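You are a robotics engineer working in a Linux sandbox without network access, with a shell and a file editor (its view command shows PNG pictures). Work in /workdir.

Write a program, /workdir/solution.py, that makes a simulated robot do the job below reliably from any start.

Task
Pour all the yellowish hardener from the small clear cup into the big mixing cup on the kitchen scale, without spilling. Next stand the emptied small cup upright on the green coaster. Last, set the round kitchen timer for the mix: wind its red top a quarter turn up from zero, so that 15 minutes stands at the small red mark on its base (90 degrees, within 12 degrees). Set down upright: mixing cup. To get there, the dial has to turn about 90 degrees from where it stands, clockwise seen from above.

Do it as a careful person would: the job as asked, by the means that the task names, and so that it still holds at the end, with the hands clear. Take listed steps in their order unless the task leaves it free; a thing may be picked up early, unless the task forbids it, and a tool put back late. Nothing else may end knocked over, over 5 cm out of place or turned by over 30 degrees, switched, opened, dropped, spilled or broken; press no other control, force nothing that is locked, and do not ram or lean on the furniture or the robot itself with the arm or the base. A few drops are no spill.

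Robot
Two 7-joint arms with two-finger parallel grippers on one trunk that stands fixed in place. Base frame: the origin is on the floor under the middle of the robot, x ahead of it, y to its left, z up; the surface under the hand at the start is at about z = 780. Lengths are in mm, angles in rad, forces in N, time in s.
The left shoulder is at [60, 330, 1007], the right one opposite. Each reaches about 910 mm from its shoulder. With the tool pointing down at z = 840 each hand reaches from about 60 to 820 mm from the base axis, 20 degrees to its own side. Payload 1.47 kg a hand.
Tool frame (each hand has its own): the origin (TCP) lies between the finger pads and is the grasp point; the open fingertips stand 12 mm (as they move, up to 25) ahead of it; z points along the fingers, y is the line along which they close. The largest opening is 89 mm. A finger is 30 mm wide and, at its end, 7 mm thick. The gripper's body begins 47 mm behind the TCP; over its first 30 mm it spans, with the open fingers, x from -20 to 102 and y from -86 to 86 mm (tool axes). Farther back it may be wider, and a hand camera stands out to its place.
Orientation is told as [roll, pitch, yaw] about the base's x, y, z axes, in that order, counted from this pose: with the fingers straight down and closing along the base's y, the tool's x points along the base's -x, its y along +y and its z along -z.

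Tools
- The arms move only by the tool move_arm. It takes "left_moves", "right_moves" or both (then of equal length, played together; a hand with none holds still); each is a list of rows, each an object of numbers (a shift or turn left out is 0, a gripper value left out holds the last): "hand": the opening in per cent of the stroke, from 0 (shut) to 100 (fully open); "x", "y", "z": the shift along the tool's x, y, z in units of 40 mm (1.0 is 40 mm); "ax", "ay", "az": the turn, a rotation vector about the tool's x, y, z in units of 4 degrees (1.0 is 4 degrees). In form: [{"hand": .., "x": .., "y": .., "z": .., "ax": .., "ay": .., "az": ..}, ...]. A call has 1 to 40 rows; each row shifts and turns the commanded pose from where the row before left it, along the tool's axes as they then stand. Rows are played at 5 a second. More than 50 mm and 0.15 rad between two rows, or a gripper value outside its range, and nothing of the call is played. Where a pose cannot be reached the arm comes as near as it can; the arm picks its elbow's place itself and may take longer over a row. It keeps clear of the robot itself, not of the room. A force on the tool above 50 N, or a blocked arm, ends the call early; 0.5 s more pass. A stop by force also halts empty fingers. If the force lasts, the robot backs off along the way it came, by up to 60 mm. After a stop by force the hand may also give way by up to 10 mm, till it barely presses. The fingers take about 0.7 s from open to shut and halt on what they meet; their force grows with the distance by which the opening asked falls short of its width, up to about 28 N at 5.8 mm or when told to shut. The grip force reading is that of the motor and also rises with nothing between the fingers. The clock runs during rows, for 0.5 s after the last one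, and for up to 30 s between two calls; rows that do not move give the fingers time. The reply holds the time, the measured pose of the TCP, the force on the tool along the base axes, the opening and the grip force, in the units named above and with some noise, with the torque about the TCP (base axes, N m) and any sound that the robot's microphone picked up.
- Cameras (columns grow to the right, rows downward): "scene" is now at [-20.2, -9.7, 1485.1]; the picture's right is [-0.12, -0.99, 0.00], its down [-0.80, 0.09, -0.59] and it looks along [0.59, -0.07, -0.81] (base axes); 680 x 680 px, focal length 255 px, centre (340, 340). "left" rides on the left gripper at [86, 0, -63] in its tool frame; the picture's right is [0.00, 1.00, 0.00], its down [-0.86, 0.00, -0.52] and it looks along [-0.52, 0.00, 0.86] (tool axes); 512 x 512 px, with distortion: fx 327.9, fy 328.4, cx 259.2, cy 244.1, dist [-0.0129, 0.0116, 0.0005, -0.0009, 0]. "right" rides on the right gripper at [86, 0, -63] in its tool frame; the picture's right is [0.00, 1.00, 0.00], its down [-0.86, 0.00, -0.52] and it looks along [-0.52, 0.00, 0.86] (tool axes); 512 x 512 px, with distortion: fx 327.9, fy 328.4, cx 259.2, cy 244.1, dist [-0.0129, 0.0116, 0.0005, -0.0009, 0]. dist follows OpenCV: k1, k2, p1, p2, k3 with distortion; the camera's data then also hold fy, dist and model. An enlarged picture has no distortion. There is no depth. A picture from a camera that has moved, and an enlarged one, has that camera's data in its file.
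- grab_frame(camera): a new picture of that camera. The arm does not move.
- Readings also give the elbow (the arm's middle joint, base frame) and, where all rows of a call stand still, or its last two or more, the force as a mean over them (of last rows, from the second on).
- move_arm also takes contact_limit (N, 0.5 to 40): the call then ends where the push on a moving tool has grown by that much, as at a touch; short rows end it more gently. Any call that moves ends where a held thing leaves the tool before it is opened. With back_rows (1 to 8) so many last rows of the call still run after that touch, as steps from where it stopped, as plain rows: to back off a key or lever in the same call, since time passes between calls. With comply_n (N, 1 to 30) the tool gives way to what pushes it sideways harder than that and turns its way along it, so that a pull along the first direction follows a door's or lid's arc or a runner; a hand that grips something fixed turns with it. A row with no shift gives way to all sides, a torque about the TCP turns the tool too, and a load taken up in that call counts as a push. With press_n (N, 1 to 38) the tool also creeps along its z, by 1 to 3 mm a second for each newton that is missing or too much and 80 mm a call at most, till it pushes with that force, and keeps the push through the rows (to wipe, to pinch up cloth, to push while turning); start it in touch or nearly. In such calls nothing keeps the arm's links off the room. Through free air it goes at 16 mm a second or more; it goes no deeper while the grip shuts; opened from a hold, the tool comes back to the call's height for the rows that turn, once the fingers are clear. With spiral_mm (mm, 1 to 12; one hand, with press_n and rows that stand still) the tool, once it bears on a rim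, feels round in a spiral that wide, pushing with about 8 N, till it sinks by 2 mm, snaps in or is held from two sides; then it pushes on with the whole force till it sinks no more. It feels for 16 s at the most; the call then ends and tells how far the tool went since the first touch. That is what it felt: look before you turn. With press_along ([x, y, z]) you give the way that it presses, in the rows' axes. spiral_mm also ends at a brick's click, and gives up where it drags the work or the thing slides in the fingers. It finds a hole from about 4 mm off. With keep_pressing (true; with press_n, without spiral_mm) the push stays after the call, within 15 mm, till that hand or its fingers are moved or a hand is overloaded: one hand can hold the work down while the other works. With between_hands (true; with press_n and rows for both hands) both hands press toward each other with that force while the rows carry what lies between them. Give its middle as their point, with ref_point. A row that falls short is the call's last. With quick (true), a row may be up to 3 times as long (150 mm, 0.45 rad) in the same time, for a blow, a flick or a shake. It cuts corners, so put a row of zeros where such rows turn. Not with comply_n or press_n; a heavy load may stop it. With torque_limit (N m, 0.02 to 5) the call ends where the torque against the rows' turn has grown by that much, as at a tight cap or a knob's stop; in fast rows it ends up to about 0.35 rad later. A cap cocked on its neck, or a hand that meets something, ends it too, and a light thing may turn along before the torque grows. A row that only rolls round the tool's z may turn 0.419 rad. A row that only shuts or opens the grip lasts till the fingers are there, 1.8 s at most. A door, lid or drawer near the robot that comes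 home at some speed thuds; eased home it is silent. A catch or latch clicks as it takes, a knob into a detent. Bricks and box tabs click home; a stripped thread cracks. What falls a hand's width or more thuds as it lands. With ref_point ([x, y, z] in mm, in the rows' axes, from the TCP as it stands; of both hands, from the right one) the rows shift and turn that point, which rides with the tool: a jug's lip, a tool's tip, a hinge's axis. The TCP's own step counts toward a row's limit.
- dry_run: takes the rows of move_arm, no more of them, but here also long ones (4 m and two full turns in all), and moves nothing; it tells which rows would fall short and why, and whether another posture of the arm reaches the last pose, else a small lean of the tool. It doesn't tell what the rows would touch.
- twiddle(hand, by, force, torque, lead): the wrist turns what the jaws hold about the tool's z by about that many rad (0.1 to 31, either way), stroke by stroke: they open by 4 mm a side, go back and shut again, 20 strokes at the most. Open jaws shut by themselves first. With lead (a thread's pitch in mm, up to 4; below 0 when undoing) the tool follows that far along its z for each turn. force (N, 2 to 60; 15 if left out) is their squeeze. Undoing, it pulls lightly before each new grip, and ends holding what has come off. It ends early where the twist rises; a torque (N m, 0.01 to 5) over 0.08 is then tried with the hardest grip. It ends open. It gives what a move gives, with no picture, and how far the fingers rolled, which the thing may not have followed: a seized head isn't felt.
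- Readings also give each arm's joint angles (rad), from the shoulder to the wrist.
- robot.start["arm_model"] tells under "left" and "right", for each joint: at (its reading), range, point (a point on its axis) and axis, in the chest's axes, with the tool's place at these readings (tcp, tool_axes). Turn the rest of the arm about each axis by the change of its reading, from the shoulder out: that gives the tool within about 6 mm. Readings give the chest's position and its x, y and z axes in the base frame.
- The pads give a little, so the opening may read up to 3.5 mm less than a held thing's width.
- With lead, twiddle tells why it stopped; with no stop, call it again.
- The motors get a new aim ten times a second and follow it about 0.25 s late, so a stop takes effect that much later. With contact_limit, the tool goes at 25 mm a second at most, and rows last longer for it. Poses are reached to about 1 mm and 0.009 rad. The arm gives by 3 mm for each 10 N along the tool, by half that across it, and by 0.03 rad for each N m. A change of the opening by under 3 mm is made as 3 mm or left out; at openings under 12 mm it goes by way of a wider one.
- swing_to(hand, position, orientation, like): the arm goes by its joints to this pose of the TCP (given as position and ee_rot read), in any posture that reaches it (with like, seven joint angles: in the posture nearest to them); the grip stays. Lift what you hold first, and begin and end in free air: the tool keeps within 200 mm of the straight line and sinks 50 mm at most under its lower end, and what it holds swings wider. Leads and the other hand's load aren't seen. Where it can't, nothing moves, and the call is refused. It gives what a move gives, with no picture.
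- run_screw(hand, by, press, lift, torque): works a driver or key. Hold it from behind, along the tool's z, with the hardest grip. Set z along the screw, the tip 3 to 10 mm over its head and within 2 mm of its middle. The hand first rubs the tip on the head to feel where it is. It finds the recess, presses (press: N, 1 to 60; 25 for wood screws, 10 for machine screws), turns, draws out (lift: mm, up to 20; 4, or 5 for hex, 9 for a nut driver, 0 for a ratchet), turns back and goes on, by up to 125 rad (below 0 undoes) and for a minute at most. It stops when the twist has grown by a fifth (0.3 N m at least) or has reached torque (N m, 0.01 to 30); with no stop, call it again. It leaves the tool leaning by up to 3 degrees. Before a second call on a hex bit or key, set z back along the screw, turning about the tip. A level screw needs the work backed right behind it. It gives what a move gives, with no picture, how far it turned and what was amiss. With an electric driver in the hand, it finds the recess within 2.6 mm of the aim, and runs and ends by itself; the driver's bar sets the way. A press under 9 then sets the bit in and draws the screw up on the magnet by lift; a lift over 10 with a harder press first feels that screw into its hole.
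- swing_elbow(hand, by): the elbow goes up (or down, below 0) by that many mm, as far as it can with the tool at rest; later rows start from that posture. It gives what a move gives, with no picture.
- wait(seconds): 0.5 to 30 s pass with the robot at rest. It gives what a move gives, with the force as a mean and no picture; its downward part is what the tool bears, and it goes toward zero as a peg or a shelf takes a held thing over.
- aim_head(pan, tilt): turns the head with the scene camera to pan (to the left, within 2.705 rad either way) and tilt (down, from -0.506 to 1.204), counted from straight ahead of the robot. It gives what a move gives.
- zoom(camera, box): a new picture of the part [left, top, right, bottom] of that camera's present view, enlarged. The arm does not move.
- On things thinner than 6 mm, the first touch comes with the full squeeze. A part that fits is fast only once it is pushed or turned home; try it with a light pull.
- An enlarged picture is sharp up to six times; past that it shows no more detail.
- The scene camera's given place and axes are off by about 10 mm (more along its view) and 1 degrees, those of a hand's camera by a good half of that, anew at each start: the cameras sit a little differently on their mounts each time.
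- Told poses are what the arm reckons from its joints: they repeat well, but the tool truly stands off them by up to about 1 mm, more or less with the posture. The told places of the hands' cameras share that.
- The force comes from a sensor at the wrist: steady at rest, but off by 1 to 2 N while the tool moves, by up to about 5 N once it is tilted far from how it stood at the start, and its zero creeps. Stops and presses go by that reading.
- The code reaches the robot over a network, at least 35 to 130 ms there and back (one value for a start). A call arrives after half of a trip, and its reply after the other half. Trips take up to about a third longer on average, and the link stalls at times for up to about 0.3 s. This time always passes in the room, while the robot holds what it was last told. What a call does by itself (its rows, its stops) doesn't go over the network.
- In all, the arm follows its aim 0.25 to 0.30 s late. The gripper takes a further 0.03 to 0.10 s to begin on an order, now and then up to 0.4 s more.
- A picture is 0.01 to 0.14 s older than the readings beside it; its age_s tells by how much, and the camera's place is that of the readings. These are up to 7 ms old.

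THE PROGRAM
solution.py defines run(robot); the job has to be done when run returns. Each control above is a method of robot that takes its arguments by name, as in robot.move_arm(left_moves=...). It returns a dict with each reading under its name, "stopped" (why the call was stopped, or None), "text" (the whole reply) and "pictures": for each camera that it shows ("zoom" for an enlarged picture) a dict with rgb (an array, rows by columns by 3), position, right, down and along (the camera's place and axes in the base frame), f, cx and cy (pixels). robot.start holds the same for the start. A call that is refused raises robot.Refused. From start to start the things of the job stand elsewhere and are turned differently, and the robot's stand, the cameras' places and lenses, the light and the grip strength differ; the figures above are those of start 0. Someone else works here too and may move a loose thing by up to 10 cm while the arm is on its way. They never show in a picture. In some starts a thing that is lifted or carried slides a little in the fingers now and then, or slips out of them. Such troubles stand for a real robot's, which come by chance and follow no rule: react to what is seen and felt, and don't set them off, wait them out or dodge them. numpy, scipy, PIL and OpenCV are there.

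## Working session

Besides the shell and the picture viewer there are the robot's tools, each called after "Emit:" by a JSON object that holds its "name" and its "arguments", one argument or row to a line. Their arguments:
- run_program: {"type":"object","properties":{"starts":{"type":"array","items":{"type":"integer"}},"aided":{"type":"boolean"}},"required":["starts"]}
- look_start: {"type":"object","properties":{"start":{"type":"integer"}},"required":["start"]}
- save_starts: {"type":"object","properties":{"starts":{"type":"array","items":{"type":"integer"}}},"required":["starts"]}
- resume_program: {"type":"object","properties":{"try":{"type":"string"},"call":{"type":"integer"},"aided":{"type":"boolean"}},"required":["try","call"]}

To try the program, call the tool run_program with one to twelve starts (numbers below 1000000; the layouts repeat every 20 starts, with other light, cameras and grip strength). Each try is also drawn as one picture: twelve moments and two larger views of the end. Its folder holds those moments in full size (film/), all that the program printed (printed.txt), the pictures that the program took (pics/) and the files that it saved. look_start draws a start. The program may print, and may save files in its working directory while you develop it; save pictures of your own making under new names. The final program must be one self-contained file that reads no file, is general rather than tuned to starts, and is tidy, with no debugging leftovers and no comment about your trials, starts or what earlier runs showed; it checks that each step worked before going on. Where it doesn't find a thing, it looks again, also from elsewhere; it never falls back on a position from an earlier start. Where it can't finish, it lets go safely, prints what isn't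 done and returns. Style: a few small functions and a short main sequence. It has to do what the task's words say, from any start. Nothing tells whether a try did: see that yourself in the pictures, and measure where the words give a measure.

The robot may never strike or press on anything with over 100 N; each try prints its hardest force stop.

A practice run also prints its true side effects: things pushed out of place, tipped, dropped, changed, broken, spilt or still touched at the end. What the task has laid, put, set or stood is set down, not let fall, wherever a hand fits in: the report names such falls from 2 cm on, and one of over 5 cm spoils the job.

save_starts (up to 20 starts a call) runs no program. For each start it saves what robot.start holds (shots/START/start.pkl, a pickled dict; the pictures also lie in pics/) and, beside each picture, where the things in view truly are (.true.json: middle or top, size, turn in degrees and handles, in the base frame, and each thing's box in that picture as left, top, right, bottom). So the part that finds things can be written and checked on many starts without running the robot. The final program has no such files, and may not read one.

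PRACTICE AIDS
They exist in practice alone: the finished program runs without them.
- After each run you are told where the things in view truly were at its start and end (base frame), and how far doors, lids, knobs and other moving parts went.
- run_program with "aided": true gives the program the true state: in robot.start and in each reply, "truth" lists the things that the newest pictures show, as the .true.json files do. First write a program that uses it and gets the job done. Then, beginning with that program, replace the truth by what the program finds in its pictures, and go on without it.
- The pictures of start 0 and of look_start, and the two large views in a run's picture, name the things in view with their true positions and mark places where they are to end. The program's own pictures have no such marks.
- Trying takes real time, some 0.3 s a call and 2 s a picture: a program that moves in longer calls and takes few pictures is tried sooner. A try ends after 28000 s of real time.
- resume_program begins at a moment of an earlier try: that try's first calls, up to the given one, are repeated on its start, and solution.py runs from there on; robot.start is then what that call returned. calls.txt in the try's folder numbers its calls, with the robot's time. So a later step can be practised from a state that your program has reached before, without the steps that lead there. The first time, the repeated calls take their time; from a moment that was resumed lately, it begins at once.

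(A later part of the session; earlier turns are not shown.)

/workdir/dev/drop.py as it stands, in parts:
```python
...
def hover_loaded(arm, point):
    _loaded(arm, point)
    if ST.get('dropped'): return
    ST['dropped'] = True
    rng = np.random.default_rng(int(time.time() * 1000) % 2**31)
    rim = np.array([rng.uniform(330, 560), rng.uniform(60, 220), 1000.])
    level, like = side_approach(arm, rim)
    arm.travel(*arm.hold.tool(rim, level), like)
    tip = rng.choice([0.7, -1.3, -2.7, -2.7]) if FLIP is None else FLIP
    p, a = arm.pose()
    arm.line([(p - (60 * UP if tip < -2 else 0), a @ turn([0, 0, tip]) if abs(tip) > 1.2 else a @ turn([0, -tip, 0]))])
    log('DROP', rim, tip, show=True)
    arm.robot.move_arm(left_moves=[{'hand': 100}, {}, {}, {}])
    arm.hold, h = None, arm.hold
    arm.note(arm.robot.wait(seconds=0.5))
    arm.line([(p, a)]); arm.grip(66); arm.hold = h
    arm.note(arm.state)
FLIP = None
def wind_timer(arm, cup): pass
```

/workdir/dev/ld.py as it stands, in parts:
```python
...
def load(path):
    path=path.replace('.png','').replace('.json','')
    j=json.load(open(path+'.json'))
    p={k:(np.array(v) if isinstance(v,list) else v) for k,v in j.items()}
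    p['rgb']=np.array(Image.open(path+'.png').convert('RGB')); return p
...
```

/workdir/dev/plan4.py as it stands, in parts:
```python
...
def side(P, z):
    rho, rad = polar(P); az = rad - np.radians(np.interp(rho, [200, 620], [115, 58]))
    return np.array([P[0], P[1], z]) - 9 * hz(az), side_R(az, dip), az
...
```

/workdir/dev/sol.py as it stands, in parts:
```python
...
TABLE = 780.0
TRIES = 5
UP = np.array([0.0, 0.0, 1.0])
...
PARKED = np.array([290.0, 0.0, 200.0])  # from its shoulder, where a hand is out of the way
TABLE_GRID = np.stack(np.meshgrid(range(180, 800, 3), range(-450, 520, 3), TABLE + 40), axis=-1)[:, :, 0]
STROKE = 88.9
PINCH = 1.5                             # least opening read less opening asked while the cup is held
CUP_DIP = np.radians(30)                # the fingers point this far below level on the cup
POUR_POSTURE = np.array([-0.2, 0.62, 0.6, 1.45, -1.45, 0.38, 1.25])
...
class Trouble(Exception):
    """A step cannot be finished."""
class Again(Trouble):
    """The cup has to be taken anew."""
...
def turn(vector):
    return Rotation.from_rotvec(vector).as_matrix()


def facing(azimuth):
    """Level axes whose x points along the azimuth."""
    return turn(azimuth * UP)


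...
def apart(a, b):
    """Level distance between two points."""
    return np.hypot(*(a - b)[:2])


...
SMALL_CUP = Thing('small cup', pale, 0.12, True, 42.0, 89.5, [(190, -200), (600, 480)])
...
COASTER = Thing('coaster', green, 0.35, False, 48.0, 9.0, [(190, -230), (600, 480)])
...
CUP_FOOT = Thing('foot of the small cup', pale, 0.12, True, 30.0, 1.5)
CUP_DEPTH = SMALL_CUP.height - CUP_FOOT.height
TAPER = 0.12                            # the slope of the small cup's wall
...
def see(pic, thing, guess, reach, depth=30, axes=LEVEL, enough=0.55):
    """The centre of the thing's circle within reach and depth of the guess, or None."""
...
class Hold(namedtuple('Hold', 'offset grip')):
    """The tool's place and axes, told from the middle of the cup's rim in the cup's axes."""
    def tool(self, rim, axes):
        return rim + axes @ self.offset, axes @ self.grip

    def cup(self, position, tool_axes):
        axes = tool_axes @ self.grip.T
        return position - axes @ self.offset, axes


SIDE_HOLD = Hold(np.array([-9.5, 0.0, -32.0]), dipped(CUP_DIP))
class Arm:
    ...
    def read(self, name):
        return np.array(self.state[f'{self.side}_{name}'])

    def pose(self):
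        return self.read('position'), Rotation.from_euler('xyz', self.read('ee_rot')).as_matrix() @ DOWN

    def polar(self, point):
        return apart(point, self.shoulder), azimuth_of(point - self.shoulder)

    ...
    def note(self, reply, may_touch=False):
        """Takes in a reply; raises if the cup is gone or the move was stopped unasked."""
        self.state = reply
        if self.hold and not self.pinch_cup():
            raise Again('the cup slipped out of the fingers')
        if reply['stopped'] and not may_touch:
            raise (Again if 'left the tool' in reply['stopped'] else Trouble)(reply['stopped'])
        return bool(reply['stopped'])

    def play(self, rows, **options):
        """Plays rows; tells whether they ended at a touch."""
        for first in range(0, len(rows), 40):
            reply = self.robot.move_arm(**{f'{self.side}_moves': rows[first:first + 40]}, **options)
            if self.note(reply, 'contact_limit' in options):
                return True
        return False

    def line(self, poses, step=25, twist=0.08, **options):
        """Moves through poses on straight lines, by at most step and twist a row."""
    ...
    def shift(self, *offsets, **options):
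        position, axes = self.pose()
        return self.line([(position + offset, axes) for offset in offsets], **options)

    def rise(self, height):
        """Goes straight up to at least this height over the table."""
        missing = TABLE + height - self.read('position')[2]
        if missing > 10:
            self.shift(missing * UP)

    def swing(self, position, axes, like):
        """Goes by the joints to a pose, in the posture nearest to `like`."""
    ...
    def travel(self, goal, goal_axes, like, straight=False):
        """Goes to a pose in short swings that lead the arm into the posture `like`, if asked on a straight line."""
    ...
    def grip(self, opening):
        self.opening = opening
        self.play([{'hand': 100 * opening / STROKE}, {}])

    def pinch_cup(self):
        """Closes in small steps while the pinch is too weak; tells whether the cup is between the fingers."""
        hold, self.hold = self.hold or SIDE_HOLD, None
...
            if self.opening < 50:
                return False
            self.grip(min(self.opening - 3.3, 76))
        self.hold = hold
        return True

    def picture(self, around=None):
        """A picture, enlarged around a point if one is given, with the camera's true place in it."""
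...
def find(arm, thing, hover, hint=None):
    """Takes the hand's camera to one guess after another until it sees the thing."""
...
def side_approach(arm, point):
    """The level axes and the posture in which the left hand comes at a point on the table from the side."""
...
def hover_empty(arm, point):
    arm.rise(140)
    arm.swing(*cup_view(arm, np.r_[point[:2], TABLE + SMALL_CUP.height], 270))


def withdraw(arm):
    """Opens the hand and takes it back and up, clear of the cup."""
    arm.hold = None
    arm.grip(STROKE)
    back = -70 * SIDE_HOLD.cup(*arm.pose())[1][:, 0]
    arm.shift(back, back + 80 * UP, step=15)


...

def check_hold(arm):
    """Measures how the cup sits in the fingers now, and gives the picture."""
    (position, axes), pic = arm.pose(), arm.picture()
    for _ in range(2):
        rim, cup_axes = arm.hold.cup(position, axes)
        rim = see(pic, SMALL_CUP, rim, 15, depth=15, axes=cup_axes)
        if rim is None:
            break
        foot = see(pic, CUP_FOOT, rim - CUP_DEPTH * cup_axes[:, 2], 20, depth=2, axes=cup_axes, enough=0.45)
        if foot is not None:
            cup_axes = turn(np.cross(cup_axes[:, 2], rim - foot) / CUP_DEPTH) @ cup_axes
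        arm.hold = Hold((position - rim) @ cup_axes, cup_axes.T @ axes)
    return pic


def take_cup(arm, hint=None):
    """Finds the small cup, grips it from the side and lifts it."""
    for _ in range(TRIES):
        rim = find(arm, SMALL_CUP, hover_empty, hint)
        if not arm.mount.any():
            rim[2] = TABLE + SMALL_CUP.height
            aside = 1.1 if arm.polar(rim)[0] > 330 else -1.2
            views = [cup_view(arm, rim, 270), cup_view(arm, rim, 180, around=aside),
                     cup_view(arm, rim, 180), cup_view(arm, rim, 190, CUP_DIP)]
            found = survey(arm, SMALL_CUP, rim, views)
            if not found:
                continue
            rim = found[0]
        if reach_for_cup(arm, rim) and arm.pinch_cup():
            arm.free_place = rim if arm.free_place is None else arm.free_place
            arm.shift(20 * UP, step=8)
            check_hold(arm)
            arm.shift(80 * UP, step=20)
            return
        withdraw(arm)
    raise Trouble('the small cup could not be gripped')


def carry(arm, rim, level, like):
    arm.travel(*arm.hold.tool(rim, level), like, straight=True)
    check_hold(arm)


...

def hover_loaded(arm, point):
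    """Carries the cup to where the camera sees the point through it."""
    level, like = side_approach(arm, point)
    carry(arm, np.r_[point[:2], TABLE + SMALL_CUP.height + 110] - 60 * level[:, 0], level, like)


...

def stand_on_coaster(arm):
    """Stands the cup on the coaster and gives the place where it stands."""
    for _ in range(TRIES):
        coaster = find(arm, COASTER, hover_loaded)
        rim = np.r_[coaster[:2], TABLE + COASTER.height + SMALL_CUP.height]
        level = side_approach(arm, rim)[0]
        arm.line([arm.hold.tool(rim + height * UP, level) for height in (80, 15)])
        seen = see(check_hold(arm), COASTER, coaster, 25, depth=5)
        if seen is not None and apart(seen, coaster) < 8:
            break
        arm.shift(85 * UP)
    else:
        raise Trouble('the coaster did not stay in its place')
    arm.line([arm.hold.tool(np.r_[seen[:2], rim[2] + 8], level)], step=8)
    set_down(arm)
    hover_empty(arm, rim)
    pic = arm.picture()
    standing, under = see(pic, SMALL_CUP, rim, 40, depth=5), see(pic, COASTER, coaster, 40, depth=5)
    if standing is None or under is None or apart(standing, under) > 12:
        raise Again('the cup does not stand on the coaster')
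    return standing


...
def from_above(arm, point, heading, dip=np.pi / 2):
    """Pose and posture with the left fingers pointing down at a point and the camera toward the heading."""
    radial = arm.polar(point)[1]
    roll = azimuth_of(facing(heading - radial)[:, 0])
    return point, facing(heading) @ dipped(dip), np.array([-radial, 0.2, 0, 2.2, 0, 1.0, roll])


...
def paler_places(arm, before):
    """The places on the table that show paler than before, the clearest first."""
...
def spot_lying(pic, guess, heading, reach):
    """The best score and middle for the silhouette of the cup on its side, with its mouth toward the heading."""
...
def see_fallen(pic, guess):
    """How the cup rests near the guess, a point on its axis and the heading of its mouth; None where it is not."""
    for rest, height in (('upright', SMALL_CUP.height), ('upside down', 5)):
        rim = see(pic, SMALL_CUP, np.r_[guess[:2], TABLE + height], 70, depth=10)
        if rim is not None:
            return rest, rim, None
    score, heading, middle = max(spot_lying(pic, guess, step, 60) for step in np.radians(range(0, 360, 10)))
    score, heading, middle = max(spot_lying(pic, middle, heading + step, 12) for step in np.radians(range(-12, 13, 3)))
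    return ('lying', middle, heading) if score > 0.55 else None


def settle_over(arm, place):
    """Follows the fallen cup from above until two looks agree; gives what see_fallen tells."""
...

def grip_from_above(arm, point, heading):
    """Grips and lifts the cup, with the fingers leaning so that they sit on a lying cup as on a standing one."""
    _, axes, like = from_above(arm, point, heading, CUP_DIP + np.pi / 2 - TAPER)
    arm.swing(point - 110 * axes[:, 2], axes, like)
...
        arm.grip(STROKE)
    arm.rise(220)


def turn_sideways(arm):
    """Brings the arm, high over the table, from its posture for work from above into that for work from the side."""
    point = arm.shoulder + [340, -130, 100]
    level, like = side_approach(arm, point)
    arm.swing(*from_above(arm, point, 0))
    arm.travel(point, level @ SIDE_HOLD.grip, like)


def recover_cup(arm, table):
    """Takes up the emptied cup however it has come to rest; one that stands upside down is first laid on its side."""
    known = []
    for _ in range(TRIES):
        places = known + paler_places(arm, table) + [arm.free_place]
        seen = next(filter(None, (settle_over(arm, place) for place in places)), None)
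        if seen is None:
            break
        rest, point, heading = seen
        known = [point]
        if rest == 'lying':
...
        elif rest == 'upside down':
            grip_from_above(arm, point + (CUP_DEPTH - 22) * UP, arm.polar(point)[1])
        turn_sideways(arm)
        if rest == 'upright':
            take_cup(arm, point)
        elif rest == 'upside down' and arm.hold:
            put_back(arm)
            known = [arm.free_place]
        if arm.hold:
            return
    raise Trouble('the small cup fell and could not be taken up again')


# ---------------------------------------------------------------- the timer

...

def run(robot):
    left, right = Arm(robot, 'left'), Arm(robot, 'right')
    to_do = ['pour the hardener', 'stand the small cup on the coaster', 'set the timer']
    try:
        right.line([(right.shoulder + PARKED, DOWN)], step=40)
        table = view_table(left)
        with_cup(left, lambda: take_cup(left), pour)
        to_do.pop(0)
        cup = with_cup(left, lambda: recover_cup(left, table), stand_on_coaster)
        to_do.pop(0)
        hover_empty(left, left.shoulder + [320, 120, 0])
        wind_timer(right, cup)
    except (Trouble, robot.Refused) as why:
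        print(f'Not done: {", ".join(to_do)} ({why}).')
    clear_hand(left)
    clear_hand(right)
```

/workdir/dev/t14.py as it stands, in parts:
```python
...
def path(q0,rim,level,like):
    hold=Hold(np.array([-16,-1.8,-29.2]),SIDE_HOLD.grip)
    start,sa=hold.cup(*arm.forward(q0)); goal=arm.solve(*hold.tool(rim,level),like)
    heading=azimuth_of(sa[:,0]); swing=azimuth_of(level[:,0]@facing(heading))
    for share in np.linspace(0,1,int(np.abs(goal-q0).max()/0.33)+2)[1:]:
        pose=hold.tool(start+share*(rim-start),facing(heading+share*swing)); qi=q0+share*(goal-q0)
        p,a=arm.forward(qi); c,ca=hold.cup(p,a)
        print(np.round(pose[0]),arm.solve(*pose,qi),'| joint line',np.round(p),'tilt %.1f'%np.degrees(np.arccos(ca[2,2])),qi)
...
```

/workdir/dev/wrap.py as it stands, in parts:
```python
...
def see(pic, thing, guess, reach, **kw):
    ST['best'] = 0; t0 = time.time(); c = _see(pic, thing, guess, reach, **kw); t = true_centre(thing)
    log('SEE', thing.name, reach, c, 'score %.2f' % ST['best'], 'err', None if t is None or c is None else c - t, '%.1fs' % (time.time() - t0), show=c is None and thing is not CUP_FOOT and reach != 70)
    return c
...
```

View /tmp/m.png

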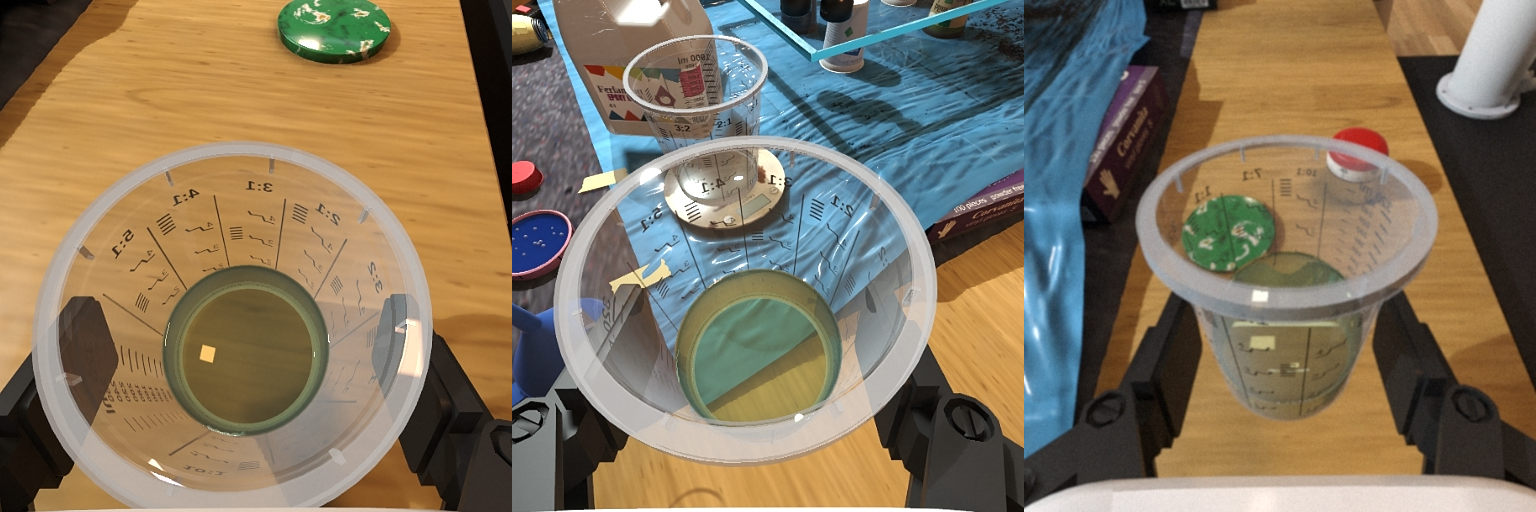

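```bash
cd /workdir/dev && python3 - <<'E'
s=open('sol.py').read()
def rep(a,b,cnt=1):
    global s
    assert s.count(a)==cnt,(a,s.count(a))
    s=s.replace(a,b)
def between(a,b,new):
    global s
    i=s.index(a); j=s.index(b,i); s=s[:i]+new+s[j:]
between("PINCH = 1.5","CUP_DIP =","PINCH = 6.0                             # N; squeezed much harder, the light cone jumps out once it slides\n")
rep("if self.hold and not self.pinch_cup():","if self.hold and self.read('grasp_force') < PINCH / 2 and not self.pinch_cup():")
rep("""        self.play([{'hand': 100 * opening / STROKE}, {}])
""","""        rows = [{'hand': 100 * opening / STROKE}, {}]
        self.note(self.robot.move_arm(**{f'{self.side}_moves': rows}), may_touch=True)
""")
rep("while self.read('width') < self.opening + PINCH:","while self.read('grasp_force') < PINCH:")
between("def check_hold","def take_cup",'''def measure_hold(arm, pic):
    """Measures how the cup sits in the fingers now; tells whether its rim shows where it belongs."""
    position, axes = arm.pose()
    for _ in range(2):
        rim, cup_axes = arm.hold.cup(position, axes)
        rim = see(pic, SMALL_CUP, rim, 15, depth=15, axes=cup_axes)
        if rim is None:
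            return False
        foot = see(pic, CUP_FOOT, rim - CUP_DEPTH * cup_axes[:, 2], 20, depth=2, axes=cup_axes, enough=0.45)
        if foot is not None:
            cup_axes = turn(np.cross(cup_axes[:, 2], rim - foot) / CUP_DEPTH) @ cup_axes
        arm.hold = Hold((position - rim) @ cup_axes, cup_axes.T @ axes)
    return True


def check_hold(arm):
    """Follows any slide of the cup in the fingers, and gives the picture."""
    pic = arm.picture()
    measure_hold(arm, pic)
    return pic


''')
between("def hover_loaded","def stand_on_coaster",'''def standing_pose(arm, place, height):
    """The tool's pose with the cup's foot at a height over a place on the table.

    A cup that has pivoted far in the fingers is left leaning, which keeps the wrist off the table."""
    lean = max(CUP_DIP - 0.1 + np.arcsin(arm.hold.grip[2, 2]), 0)
    axes = side_approach(arm, place)[0] @ turn([0, lean, 0])
    return arm.hold.tool(np.r_[place[:2], TABLE + height] + SMALL_CUP.height * axes[:, 2], axes)


def hover_loaded(arm, point):
    """Carries the cup to where the camera sees the point through it."""
    level, like = side_approach(arm, point)
    carry(arm, np.r_[point[:2], TABLE + SMALL_CUP.height + 110] - 60 * level[:, 0], level, like)


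def set_down(arm, place):
    """Lowers the cup onto a place until it stands, lets go and withdraws."""
    if not arm.line([standing_pose(arm, place, -15)], step=3, contact_limit=3):
        print('The cup was lowered all the way without a felt touch.')
    withdraw(arm)


def put_back(arm):
    """Sets the cup down where it first stood."""
    hover_loaded(arm, arm.free_place)
    arm.line([standing_pose(arm, arm.free_place, 100), standing_pose(arm, arm.free_place, 50)])
    set_down(arm, arm.free_place)


''')
between("def stand_on_coaster","    pic = arm.picture()\n    standing",'''def stand_on_coaster(arm):
    """Stands the cup on the coaster and gives the place where it stands."""
    for _ in range(TRIES):
        coaster = find(arm, COASTER, hover_loaded)
        arm.line([standing_pose(arm, coaster, height) for height in (90, 25)])
        seen = see(check_hold(arm), COASTER, coaster, 25, depth=5)
        if seen is not None and apart(seen, coaster) < 8:
            break
        arm.shift(85 * UP)
    else:
        raise Trouble('the coaster did not stay in its place')
    arm.line([standing_pose(arm, seen, COASTER.height + 8)], step=8)
    set_down(arm, seen)
    rim = np.r_[seen[:2], TABLE + COASTER.height + SMALL_CUP.height]
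    hover_empty(arm, rim)
''')
rep("rim = see(pic, SMALL_CUP, np.r_[guess[:2], TABLE + height], 70, depth=10)","rim = see(pic, SMALL_CUP, np.r_[guess[:2], TABLE + height], 90, depth=10)")
rep("spot_lying(pic, guess, step, 60)","spot_lying(pic, guess, step, 90)")
rep("if score > 0.55 else None\n\n\ndef settle","if score > 0.62 else None\n\n\ndef settle")
between("def grip_from_above","# ---------------------------------------------------------------- the timer",'''def grip_from_above(arm, point, heading):
    """Grips and lifts the cup, with the fingers leaning so that they sit on a lying cup as on a standing one."""
    _, axes, like = from_above(arm, point, heading, CUP_DIP + np.pi / 2 - TAPER)
    arm.swing(point - 110 * axes[:, 2], axes, like)
    if arm.line([(point, axes)], step=5, contact_limit=4) or not arm.pinch_cup():
        arm.grip(STROKE)
    arm.rise(220)
    arm.swing(*from_above(arm, arm.shoulder + HIGH_UP, 0))


def turn_sideways(arm):
    """Brings the arm, high over the table, into its posture for work from the side."""
    level, like = side_approach(arm, arm.shoulder + HIGH_UP)
    arm.travel(arm.shoulder + HIGH_UP, level @ SIDE_HOLD.grip, like)


def take_fallen(arm, table):
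    """Looks for the cup where the table has changed, and grips it however it has come to rest."""
    arm.grip(STROKE)
    places = paler_places(arm, table) + [arm.free_place]
    seen = next(filter(None, (settle_over(arm, place) for place in places)), None)
    if seen is None:
        raise Trouble('the small cup fell and was not found again')
    rest, point, heading = seen
    if rest == 'lying':
        grip_from_above(arm, point + facing(heading) @ [12, 0, 10], heading)
    elif rest == 'upside down':
        grip_from_above(arm, point + (CUP_DEPTH - 25) * UP, arm.polar(point)[1])
    else:
        turn_sideways(arm)
        take_cup(arm, point)


def recover_cup(arm, table):
    """Gets the emptied cup back into the fingers, mouth up; one that is held otherwise is laid down and taken anew."""
    for _ in range(TRIES):
        with suppress(Again):
            if not arm.hold:
                take_fallen(arm, table)
            if arm.hold:
                turn_sideways(arm)
                if measure_hold(arm, arm.picture()):
                    return
                put_back(arm)
    raise Trouble('the small cup fell and could not be taken up again')


''')
rep("TABLE_GRID =","HIGH_UP = np.array([340.0, -130.0, 100.0])  # from the left shoulder, where that arm changes its posture\nTABLE_GRID =")
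rep("""                arm.grip(STROKE)
                take()""","""                take()""")
rep("""    \"\"\"Finds the small cup, grips it from the side and lifts it.\"\"\"
""","""    \"\"\"Finds the small cup, grips it from the side and lifts it.\"\"\"
    arm.grip(STROKE)
""")
open('sol.py','w').write(s)
s=open('wrap.py').read()
s=s.replace("reach != 70","reach != 90")
s=s.replace("def run(robot):","""_view = view_table
def view_table(arm):
    v = _view(arm); ST.setdefault('views', []).append(v)
    if len(ST['views']) > 1: pickle.dump((ST['views'][0], v, TR.get('small mixing cup')), open('view_%d.pkl' % ST['n'], 'wb'))
    return v
def run(robot):""")
open('wrap.py','w').write(s)
s=open('drop.py').read()
s=s.replace("    arm.line([(p, a)]); arm.grip(66); arm.hold = h\n    arm.note(arm.state)\n","    arm.line([(p, a)]); raise Again('test drop')\n").replace("    arm.robot.move_arm(left_moves=[{'hand': 100}, {}, {}, {}])\n    arm.hold, h = None, arm.hold\n","    arm.hold = None; arm.grip(STROKE)\n")
s=s.replace("rng.choice([0.7, -1.3, -2.7, -2.7])","rng.choice([0.7, -1.3, -2.9, -2.9, -2.9])")
open('drop.py','w').write(s)
E
cat drop.py; python3 -c "import sol"; cat sol.py wrap.py drop.py > ../solution.py
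```

```text
# ======== dev only: drop the emptied cup once ========
_loaded = hover_loaded
def hover_loaded(arm, point):
    _loaded(arm, point)
    if ST.get('dropped'): return
    ST['dropped'] = True
    rng = np.random.default_rng(int(time.time() * 1000) % 2**31)
    rim = np.array([rng.uniform(330, 560), rng.uniform(60, 220), 1000.])
    level, like = side_approach(arm, rim)
    arm.travel(*arm.hold.tool(rim, level), like)
    tip = rng.choice([0.7, -1.3, -2.9, -2.9, -2.9]) if FLIP is None else FLIP
    p, a = arm.pose()
    arm.line([(p - (60 * UP if tip < -2 else 0), a @ turn([0, 0, tip]) if abs(tip) > 1.2 else a @ turn([0, -tip, 0]))])
    log('DROP', rim, tip, show=True)
    arm.hold = None; arm.grip(STROKE)
    arm.note(arm.robot.wait(seconds=0.5))
    arm.line([(p, a)]); raise Again('test drop')
FLIP = None
def wind_timer(arm, cup): pass
```

Emit:
{"name": "run_program", "arguments": {
  "starts": [1,3,6,10,15,19],
  "aided": true
}}

```text
start 1: the program ran to its end; ended at 196 s after 140 calls; force stops 0; side effects: none; picture: runs/023_start1/film.png
truly, at the start (base frame, mm): small mixing cup middle [387.0, 174.0, 825.0], turned 49.0 degrees; mixing cup middle [799.0, 85.0, 882.0], turned 75.0 degrees; resin coaster middle [425.0, -77.0, 784.0], turned -141.0 degrees; dial middle [236.0, -281.0, 828.0], turned to 0.0 degrees (shut 0.0, open 355.0)
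truly, at the end (base frame, mm): small mixing cup middle [425.0, -74.0, 834.0], turned 124.0 degrees; mixing cup middle [799.0, 85.0, 882.0], turned 75.0 degrees; resin coaster middle [425.0, -77.0, 784.0], turned -141.0 degrees; dial middle [236.0, -281.0, 828.0], turned to 0.0 degrees (shut 0.0, open 355.0); masking tape middle [640.0, 480.0, 796.0], turned -90.0 degrees; funnel middle [650.0, 340.0, 846.0], turned 110.0 degrees; kitchen timer middle [236.0, -281.0, 797.0], turned 82.0 degrees
truly, parts that move: dial turns from 0 (shut) to 355 (open) degrees: 0 at the start, 0 to 0 on the way, 0 at the end; power key slides from 0 (shut) to 2 (open) mm: -0 at the start, -0 to -0 on the way, -0 at the end; tare key slides from 0 (shut) to 2 (open) mm: -0 at the start, -0 to -0 on the way, -0 at the end
 79 103.8 SLID [33.0, 0.0, -3.0] tilt 8 [421.0, -24.0, 970.0]
 79 103.8 SEE small cup 15 None score 0.31 err None 0.3s
 82 111.7 STOP stopped in row 23 (left hand): the held thing left t
Once more: the cup slipped out of the fingers.
104 136.5 FALLEN [513.0, -18.0, 820.0] lying [487.0, -3.0, 815.3] 100 0.97 true [488.0, -4.0, 815.0] 85
slides 4

start 3: the program ran to its end; ended at 183 s after 138 calls; force stops 0; side effects: none; picture: runs/023_start3/film.png
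truly, at the start (base frame, mm): small mixing cup middle [452.0, 260.0, 825.0], turned -3.0 degrees; mixing cup middle [849.0, 135.0, 882.0], turned 75.0 degrees; resin coaster middle [302.0, 238.0, 784.0], turned 98.0 degrees; dial middle [342.0, -302.0, 828.0], turned to 0.0 degrees (shut 0.0, open 355.0)
truly, at the end (base frame, mm): small mixing cup middle [302.0, 240.0, 834.0], turned -91.0 degrees; mixing cup middle [849.0, 135.0, 882.0], turned 75.0 degrees; resin coaster middle [302.0, 238.0, 784.0], turned 98.0 degrees; dial middle [342.0, -302.0, 828.0], turned to 0.0 degrees (shut 0.0, open 355.0); kitchen timer middle [342.0, -302.0, 797.0], turned 66.0 degrees; masking tape middle [690.0, 530.0, 796.0], turned -90.0 degrees; funnel middle [700.0, 390.0, 846.0], turned 110.0 degrees
truly, parts that move: dial turns from 0 (shut) to 355 (open) degrees: 0 at the start, 0 to 0 on the way, 0 at the end; power key slides from 0 (shut) to 2 (open) mm: -0 at the start, -0 to -0 on the way, -0 at the end; tare key slides from 0 (shut) to 2 (open) mm: -0 at the start, -0 to -0 on the way, -0 at the end
 81 107.7 DROP [505.9, 216.6, 1000.0] -1.3
Once more: test drop.
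101 130.3 FALLEN [501.0, 258.0, 820.0] lying [452.0, 274.0, 815.3] 120 0.97 true [453.0, 273.0, 815.0] 85
slides 0

start 6: the program ran to its end; ended at 246 s after 167 calls; force stops 0; side effects: none; picture: runs/023_start6/film.png
truly, at the start (base frame, mm): small mixing cup middle [267.0, 199.0, 825.0], turned -33.0 degrees; mixing cup middle [799.0, 185.0, 882.0], turned 75.0 degrees; resin coaster middle [312.0, 54.0, 784.0], turned 168.0 degrees; dial middle [340.0, -153.0, 828.0], turned to 0.0 degrees (shut 0.0, open 355.0); kitchen timer middle [340.0, -153.0, 797.0], turned -154.0 degrees
truly, at the end (base frame, mm): small mixing cup middle [312.0, 56.0, 834.0], turned -92.0 degrees; mixing cup middle [799.0, 185.0, 882.0], turned 75.0 degrees; resin coaster middle [312.0, 54.0, 784.0], turned 168.0 degrees; dial middle [340.0, -153.0, 828.0], turned to 0.0 degrees (shut 0.0, open 355.0); funnel middle [650.0, 440.0, 846.0], turned 110.0 degrees; masking tape middle [640.0, 580.0, 796.0], turned -90.0 degrees; kitchen timer middle [340.0, -153.0, 797.0], turned -154.0 degrees
truly, parts that move: dial turns from 0 (shut) to 355 (open) degrees: 0 at the start, 0 to 0 on the way, 0 at the end; power key slides from 0 (shut) to 2 (open) mm: -0 at the start, -0 to -0 on the way, -0 at the end; tare key slides from 0 (shut) to 2 (open) mm: -0 at the start, -0 to -0 on the way, -0 at the end
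 81 114.8 TEXT ['left hand out of reach, approached as far as the arm can: row 36 (row 36: joint 7 at its end (1 is at the shoulde
 81 114.8 DROP [398.7, 85.8, 1000.0] -2.9
Once more: test drop.
102 144.1 FALLEN [180.0, 186.0, 820.0] lying [101.0, 282.0, 815.3] 37 0.72 true [343.0, -50.0, 816.0] 85
103 144.1 REFUSED swing_to it found no way there; nothing moved
114 168.9 STOP stopped (left hand): the held thing left the tool; t
125 180.9 MOVED small mixing cup [343.0, -50.0, 816.0] [438.0, 210.0, 815.0] tilt 85
129 184.0 REFUSED swing_to it found no way there; nothing moved
slides 0

start 10: the program ran to its end; ended at 187 s after 139 calls; force stops 0; side effects: none; picture: runs/023_start10/film.png
truly, at the start (base frame, mm): small mixing cup middle [435.0, 175.0, 825.0], turned 173.0 degrees; mixing cup middle [799.0, 85.0, 882.0], turned 75.0 degrees; resin coaster middle [291.0, 84.0, 784.0], turned 64.0 degrees; dial middle [400.0, -258.0, 828.0], turned to 0.0 degrees (shut 0.0, open 355.0)
truly, at the end (base frame, mm): small mixing cup middle [291.0, 85.0, 834.0], turned 15.0 degrees; mixing cup middle [799.0, 85.0, 882.0], turned 75.0 degrees; resin coaster middle [291.0, 84.0, 784.0], turned 64.0 degrees; dial middle [400.0, -258.0, 828.0], turned to 0.0 degrees (shut 0.0, open 355.0); masking tape middle [640.0, 480.0, 796.0], turned -90.0 degrees; funnel middle [650.0, 340.0, 846.0], turned 110.0 degrees; kitchen timer middle [400.0, -258.0, 797.0], turned -66.0 degrees
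truly, parts that move: dial turns from 0 (shut) to 355 (open) degrees: 0 at the start, 0 to 0 on the way, 0 at the end; power key slides from 0 (shut) to 2 (open) mm: -0 at the start, -0 to -0 on the way, -0 at the end; tare key slides from 0 (shut) to 2 (open) mm: -0 at the start, -0 to -0 on the way, -0 at the end
 80 106.8 TEXT ['left hand out of reach, approached as far as the arm can: row 34 (row 34: joint 7 at its end (1 is at the shoulde
 80 106.8 DROP [509.7, 118.0, 1000.0] -2.9
Once more: test drop.
100 132.3 FALLEN [396.0, 177.0, 820.0] lying [400.0, 156.0, 815.3] 96 0.99 true [399.0, 155.0, 815.0] 85
slides 0

start 15: the program ran to its end; ended at 193 s after 138 calls; force stops 0; side effects: none; picture: runs/023_start15/film.png
truly, at the start (base frame, mm): small mixing cup middle [284.0, 247.0, 825.0], turned -116.0 degrees; mixing cup middle [799.0, 135.0, 882.0], turned 75.0 degrees; resin coaster middle [397.0, 25.0, 784.0], turned -55.0 degrees; dial middle [311.0, -99.0, 828.0], turned to 0.0 degrees (shut 0.0, open 355.0)
truly, at the end (base frame, mm): small mixing cup middle [396.0, 26.0, 834.0], turned -61.0 degrees; mixing cup middle [799.0, 135.0, 882.0], turned 75.0 degrees; resin coaster middle [397.0, 25.0, 784.0], turned -55.0 degrees; dial middle [311.0, -99.0, 828.0], turned to 0.0 degrees (shut 0.0, open 355.0); masking tape middle [640.0, 530.0, 796.0], turned -90.0 degrees; funnel middle [650.0, 390.0, 846.0], turned 110.0 degrees
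truly, parts that move: dial turns from 0 (shut) to 355 (open) degrees: 0 at the start, 0 to 0 on the way, 0 at the end; power key slides from 0 (shut) to 2 (open) mm: -0 at the start, -0 to -0 on the way, -0 at the end; tare key slides from 0 (shut) to 2 (open) mm: -0 at the start, -0 to -0 on the way, -0 at the end
 80 109.4 DROP [502.9, 156.2, 1000.0] -2.9
Once more: test drop.
102 139.8 FALLEN [411.0, 255.0, 820.0] lying [359.0, 220.0, 815.3] 71 0.94 true [356.0, 222.0, 815.0] 85
slides 0

start 19: the program ran to its end; ended at 195 s after 134 calls; force stops 0; side effects: none; picture: runs/023_start19/film.png
truly, at the start (base frame, mm): small mixing cup middle [339.0, 175.0, 825.0], turned -151.0 degrees; mixing cup middle [799.0, 85.0, 882.0], turned 75.0 degrees; resin coaster middle [378.0, -126.0, 784.0], turned -140.0 degrees; dial middle [361.0, -398.0, 828.0], turned to 0.0 degrees (shut 0.0, open 355.0)
truly, at the end (base frame, mm): small mixing cup middle [378.0, -124.0, 834.0], turned -102.0 degrees; mixing cup middle [799.0, 85.0, 882.0], turned 75.0 degrees; resin coaster middle [378.0, -126.0, 784.0], turned -140.0 degrees; dial middle [361.0, -398.0, 828.0], turned to 0.0 degrees (shut 0.0, open 355.0); masking tape middle [640.0, 480.0, 796.0], turned -90.0 degrees; funnel middle [650.0, 340.0, 846.0], turned 110.0 degrees; kitchen timer middle [361.0, -398.0, 797.0], turned -13.0 degrees
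truly, parts that move: dial turns from 0 (shut) to 355 (open) degrees: 0 at the start, 0 to 0 on the way, 0 at the end; power key slides from 0 (shut) to 2 (open) mm: -0 at the start, -0 to -0 on the way, -0 at the end; tare key slides from 0 (shut) to 2 (open) mm: -0 at the start, -0 to -0 on the way, -0 at the end
 78 108.2 TEXT ['left hand out of reach, approached as far as the arm can: row 35 (row 35: joint 7 at its end (1 is at the shoulde
 78 108.2 DROP [447.3, 79.0, 1000.0] -2.9
Once more: test drop.
 98 136.5 FALLEN [540.0, 57.0, 820.0] lying [495.0, 56.0, 815.3] 80 0.98 true [494.0, 53.0, 815.0] 85
slides 0
```

```bash
cd /workdir && grep -v "SEE \|HEAD" runs/023_start6/log.txt | awk '$1>=100 && $1<=140' | sed 's/ left / /; s/swing_to/sw/; s/move_arm/mv/; s/ F \[[^]]*\]//; s/, / /g' | cut -c1-130; cat > dev/t26.py <<'E'
import glob,pickle,numpy as np,cv2,sys
sys.path.insert(0,'/workdir/dev')
from sol import *
ims=[]
for f in sorted(glob.glob('/workdir/runs/023*/view_*.pkl')):
    a,b,t=pickle.load(open(f,'rb')); d=np.nan_to_num(b-a)
    paler=uniform_filter(np.clip(d,-0.3,0.3),21); o=[]
    for _ in range(4):
        p=TABLE_GRID.reshape(-1,3)[paler.argmax()]; o.append((int(p[0]),int(p[1]),round(float(paler.max()),2))); paler[np.linalg.norm(TABLE_GRID-p,axis=2)<90]=-1
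    print(f[14:],t['centre'][:2],o)
    ims.append(np.clip(128+d.T[::-1,::-1]*250,0,255).astype(np.uint8))
ims+= [ims[0]*0]*(-len(ims)%4)
cv2.imwrite('/tmp/m.png',np.vstack([np.hstack(ims[i:i+4]) for i in range(0,len(ims),4)]))
E
python3 dev/t26.py
```

```text
101 144.1 sw [180.1 185.8 1000.3] w 88.5 g 0.1 q [0.86 -1.09 0.01 2.72 0.01 1.51 -0.01] 
102 144.1 FALLEN [180.0 186.0 820.0] lying [101.0 282.0 815.3] 37 0.72 true [343.0 -50.0 816.0] 85
103 144.1 REFUSED sw it found no way there; nothing moved
104 148.6 sw [353.5 -62.5 1000.4] w 88.5 g 0.1 q [0.89 0.05 0.04 1.89 0.0 1.2 0.0] 
105 148.6 FALLEN [354.0 -63.0 820.0] lying [341.0 -50.0 815.3] 243 1.00 true [343.0 -50.0 816.0] 85
106 152.1 sw [340.6 -49.8 1000.6] w 88.5 g 0.1 q [0.87 -0.01 0.07 1.96 0.0 1.19 -1.12] 
107 152.1 FALLEN [341.0 -50.0 815.3] lying [341.0 -50.0 815.3] 240 0.93 true [343.0 -50.0 816.0] 85
108 154.6 sw [313.6 -97.5 926.3] w 88.5 g 0.1 q [1.13 0.31 0.05 1.76 -0.34 1.34 -0.79] 
109 160.5 mv [334.7 -60.4 826.0] w 88.5 g 0.0 q [1.07 0.37 0.03 1.98 -0.4 1.05 -0.75] 
110 161.8 mv [334.7 -60.4 825.9] w 76.4 g 0.1 q [1.07 0.37 0.03 1.98 -0.4 1.05 -0.75] 
111 163.0 mv [334.7 -60.7 826.2] w 74.5 g 5.5 q [1.07 0.37 0.03 1.98 -0.4 1.05 -0.75] 
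112 164.2 mv [334.6 -60.9 826.5] w 73.7 g 11.1 q [1.07 0.37 0.03 1.98 -0.4 1.05 -0.75] 
113 166.3 mv [334.5 -60.6 998.8] w 73.3 g 11.3 q [1.06 0.18 0.07 1.74 -0.34 1.47 -0.89] 
114 168.9 sw [399.7 199.6 1108.1] w 69.4 g 0.1 q [0.36 -0.38 0.0 2.01 0.0 1.51 0.37] 
114 168.9 TEXT ['heard: thud']
114 168.9 STOP stopped (left hand): the held thing the tool; t
115 170.0 mv [399.7 199.6 1108.1] w 66.3 g 0.1 q [0.36 -0.38 0.0 2.01 0.0 1.51 0.37] 
116 171.1 mv [399.7 199.6 1108.1] w 62.4 g 0.0 q [0.36 -0.38 0.0 2.01 0.0 1.51 0.37] 
117 172.2 mv [399.7 199.6 1108.1] w 59.7 g 0.2 q [0.36 -0.38 0.0 2.01 0.0 1.51 0.37] 
118 173.2 mv [399.7 199.6 1108.1] w 56.6 g 0.0 q [0.36 -0.38 0.0 2.01 0.0 1.51 0.37] 
119 174.3 mv [399.7 199.6 1108.1] w 52.3 g 0.0 q [0.36 -0.38 0.0 2.01 0.0 1.51 0.37] 
120 175.4 mv [399.7 199.6 1108.1] w 49.1 g 0.1 q [0.36 -0.38 0.0 2.01 0.0 1.51 0.37] 
121 176.8 mv [399.7 199.6 1108.1] w 88.9 g 0.0 q [0.36 -0.38 0.0 2.01 0.0 1.51 0.37] 
122 178.7 sw [385.5 269.3 1159.6] w 88.9 g 0.1 q [0.17 -0.44 0.01 1.91 0.0 1.67 0.18] 
123 179.8 sw [350.1 329.9 1206.6] w 88.9 g 0.1 q [0.0 -0.51 -0.0 1.82 0.0 1.83 0.0] 
125 180.9 MOVED small mixing cup [343.0 -50.0 816.0] [438.0 210.0 815.0] tilt 85
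127 184.0 sw [180.1 185.4 999.9] w 88.9 g 0.2 q [0.86 -1.09 0.02 2.72 0.01 1.51 -0.01] 
128 184.0 FALLEN [180.0 186.0 820.0] lying [100.0 281.0 815.3] 40 0.71 true [438.0 210.0 815.0] 85
129 184.0 REFUSED sw it found no way there; nothing moved
130 188.2 sw [458.6 210.2 1000.3] w 88.9 g 0.0 q [0.3 -0.2 -0.0 2.15 -0.0 1.18 0.0] 
131 188.2 FALLEN [459.0 210.0 820.0] lying [435.0 207.0 815.3] 204 0.95 true [438.0 210.0 815.0] 85
132 193.3 sw [434.4 206.9 999.7] w 88.9 g 0.1 q [0.35 -0.28 -0.03 2.23 -0.01 1.18 -2.4] 
133 193.3 FALLEN [435.0 207.0 815.3] lying [436.0 209.0 815.3] 203 0.92 true [438.0 210.0 815.0] 85
134 196.8 sw [385.4 187.2 926.1] w 88.9 g 0.1 q [0.3 -0.52 0.26 2.73 -0.31 0.7 -1.98] 
135 201.8 mv [424.9 204.2 824.6] w 88.9 g 0.0 q [0.03 -0.12 0.35 2.72 -0.78 0.34 -1.65] 
136 203.1 mv [425.4 203.9 825.5] w 76.4 g 0.9 q [0.03 -0.13 0.34 2.72 -0.78 0.34 -1.66] 
137 204.9 mv [425.3 203.7 825.8] w 75.3 g 5.5 q [0.03 -0.13 0.34 2.72 -0.77 0.34 -1.66] 
138 206.2 mv [424.8 203.4 826.2] w 74.1 g 11.3 q [0.03 -0.13 0.34 2.72 -0.77 0.34 -1.66] 
139 208.3 mv [424.1 203.8 1000.0] w 73.7 g 11.0 q [0.28 -0.52 0.17 2.52 -0.28 0.87 -2.15] 
140 212.0 sw [400.6 199.5 1106.6] w 73.7 g 11.2 q [0.36 -0.37 0.0 2.01 0.0 1.5 0.36] 
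023_start1/view_102.pkl [488.0, -4.0] [(513, -18, 0.26), (309, 165, 0.26), (219, 177, 0.12), (417, 180, 0.08)]
023_start10/view_98.pkl [399.0, 155.0] [(396, 177, 0.26), (312, 234, 0.08), (483, 201, 0.03), (252, 159, 0.03)]
023_start15/view_98.pkl [356.0, 222.0] [(222, 237, 0.23), (411, 255, 0.15), (366, 177, 0.02), (735, 123, 0.01)]
023_start19/view_96.pkl [494.0, 53.0] [(540, 57, 0.28), (282, 156, 0.27), (384, 168, 0.08), (195, 180, 0.07)]
023_start3/view_99.pkl [453.0, 273.0] [(501, 258, 0.18), (330, 228, 0.07), (798, 87, 0.01), (423, 213, 0.01)]
023_start6/view_100.pkl [343.0, -50.0] [(180, 186, 0.29), (354, -63, 0.14), (279, 204, 0.09), (798, 168, 0.06)]
023_start6/view_126.pkl [438.0, 210.0] [(180, 186, 0.29), (459, 210, 0.27), (798, 168, 0.05), (705, 153, 0.02)]
```

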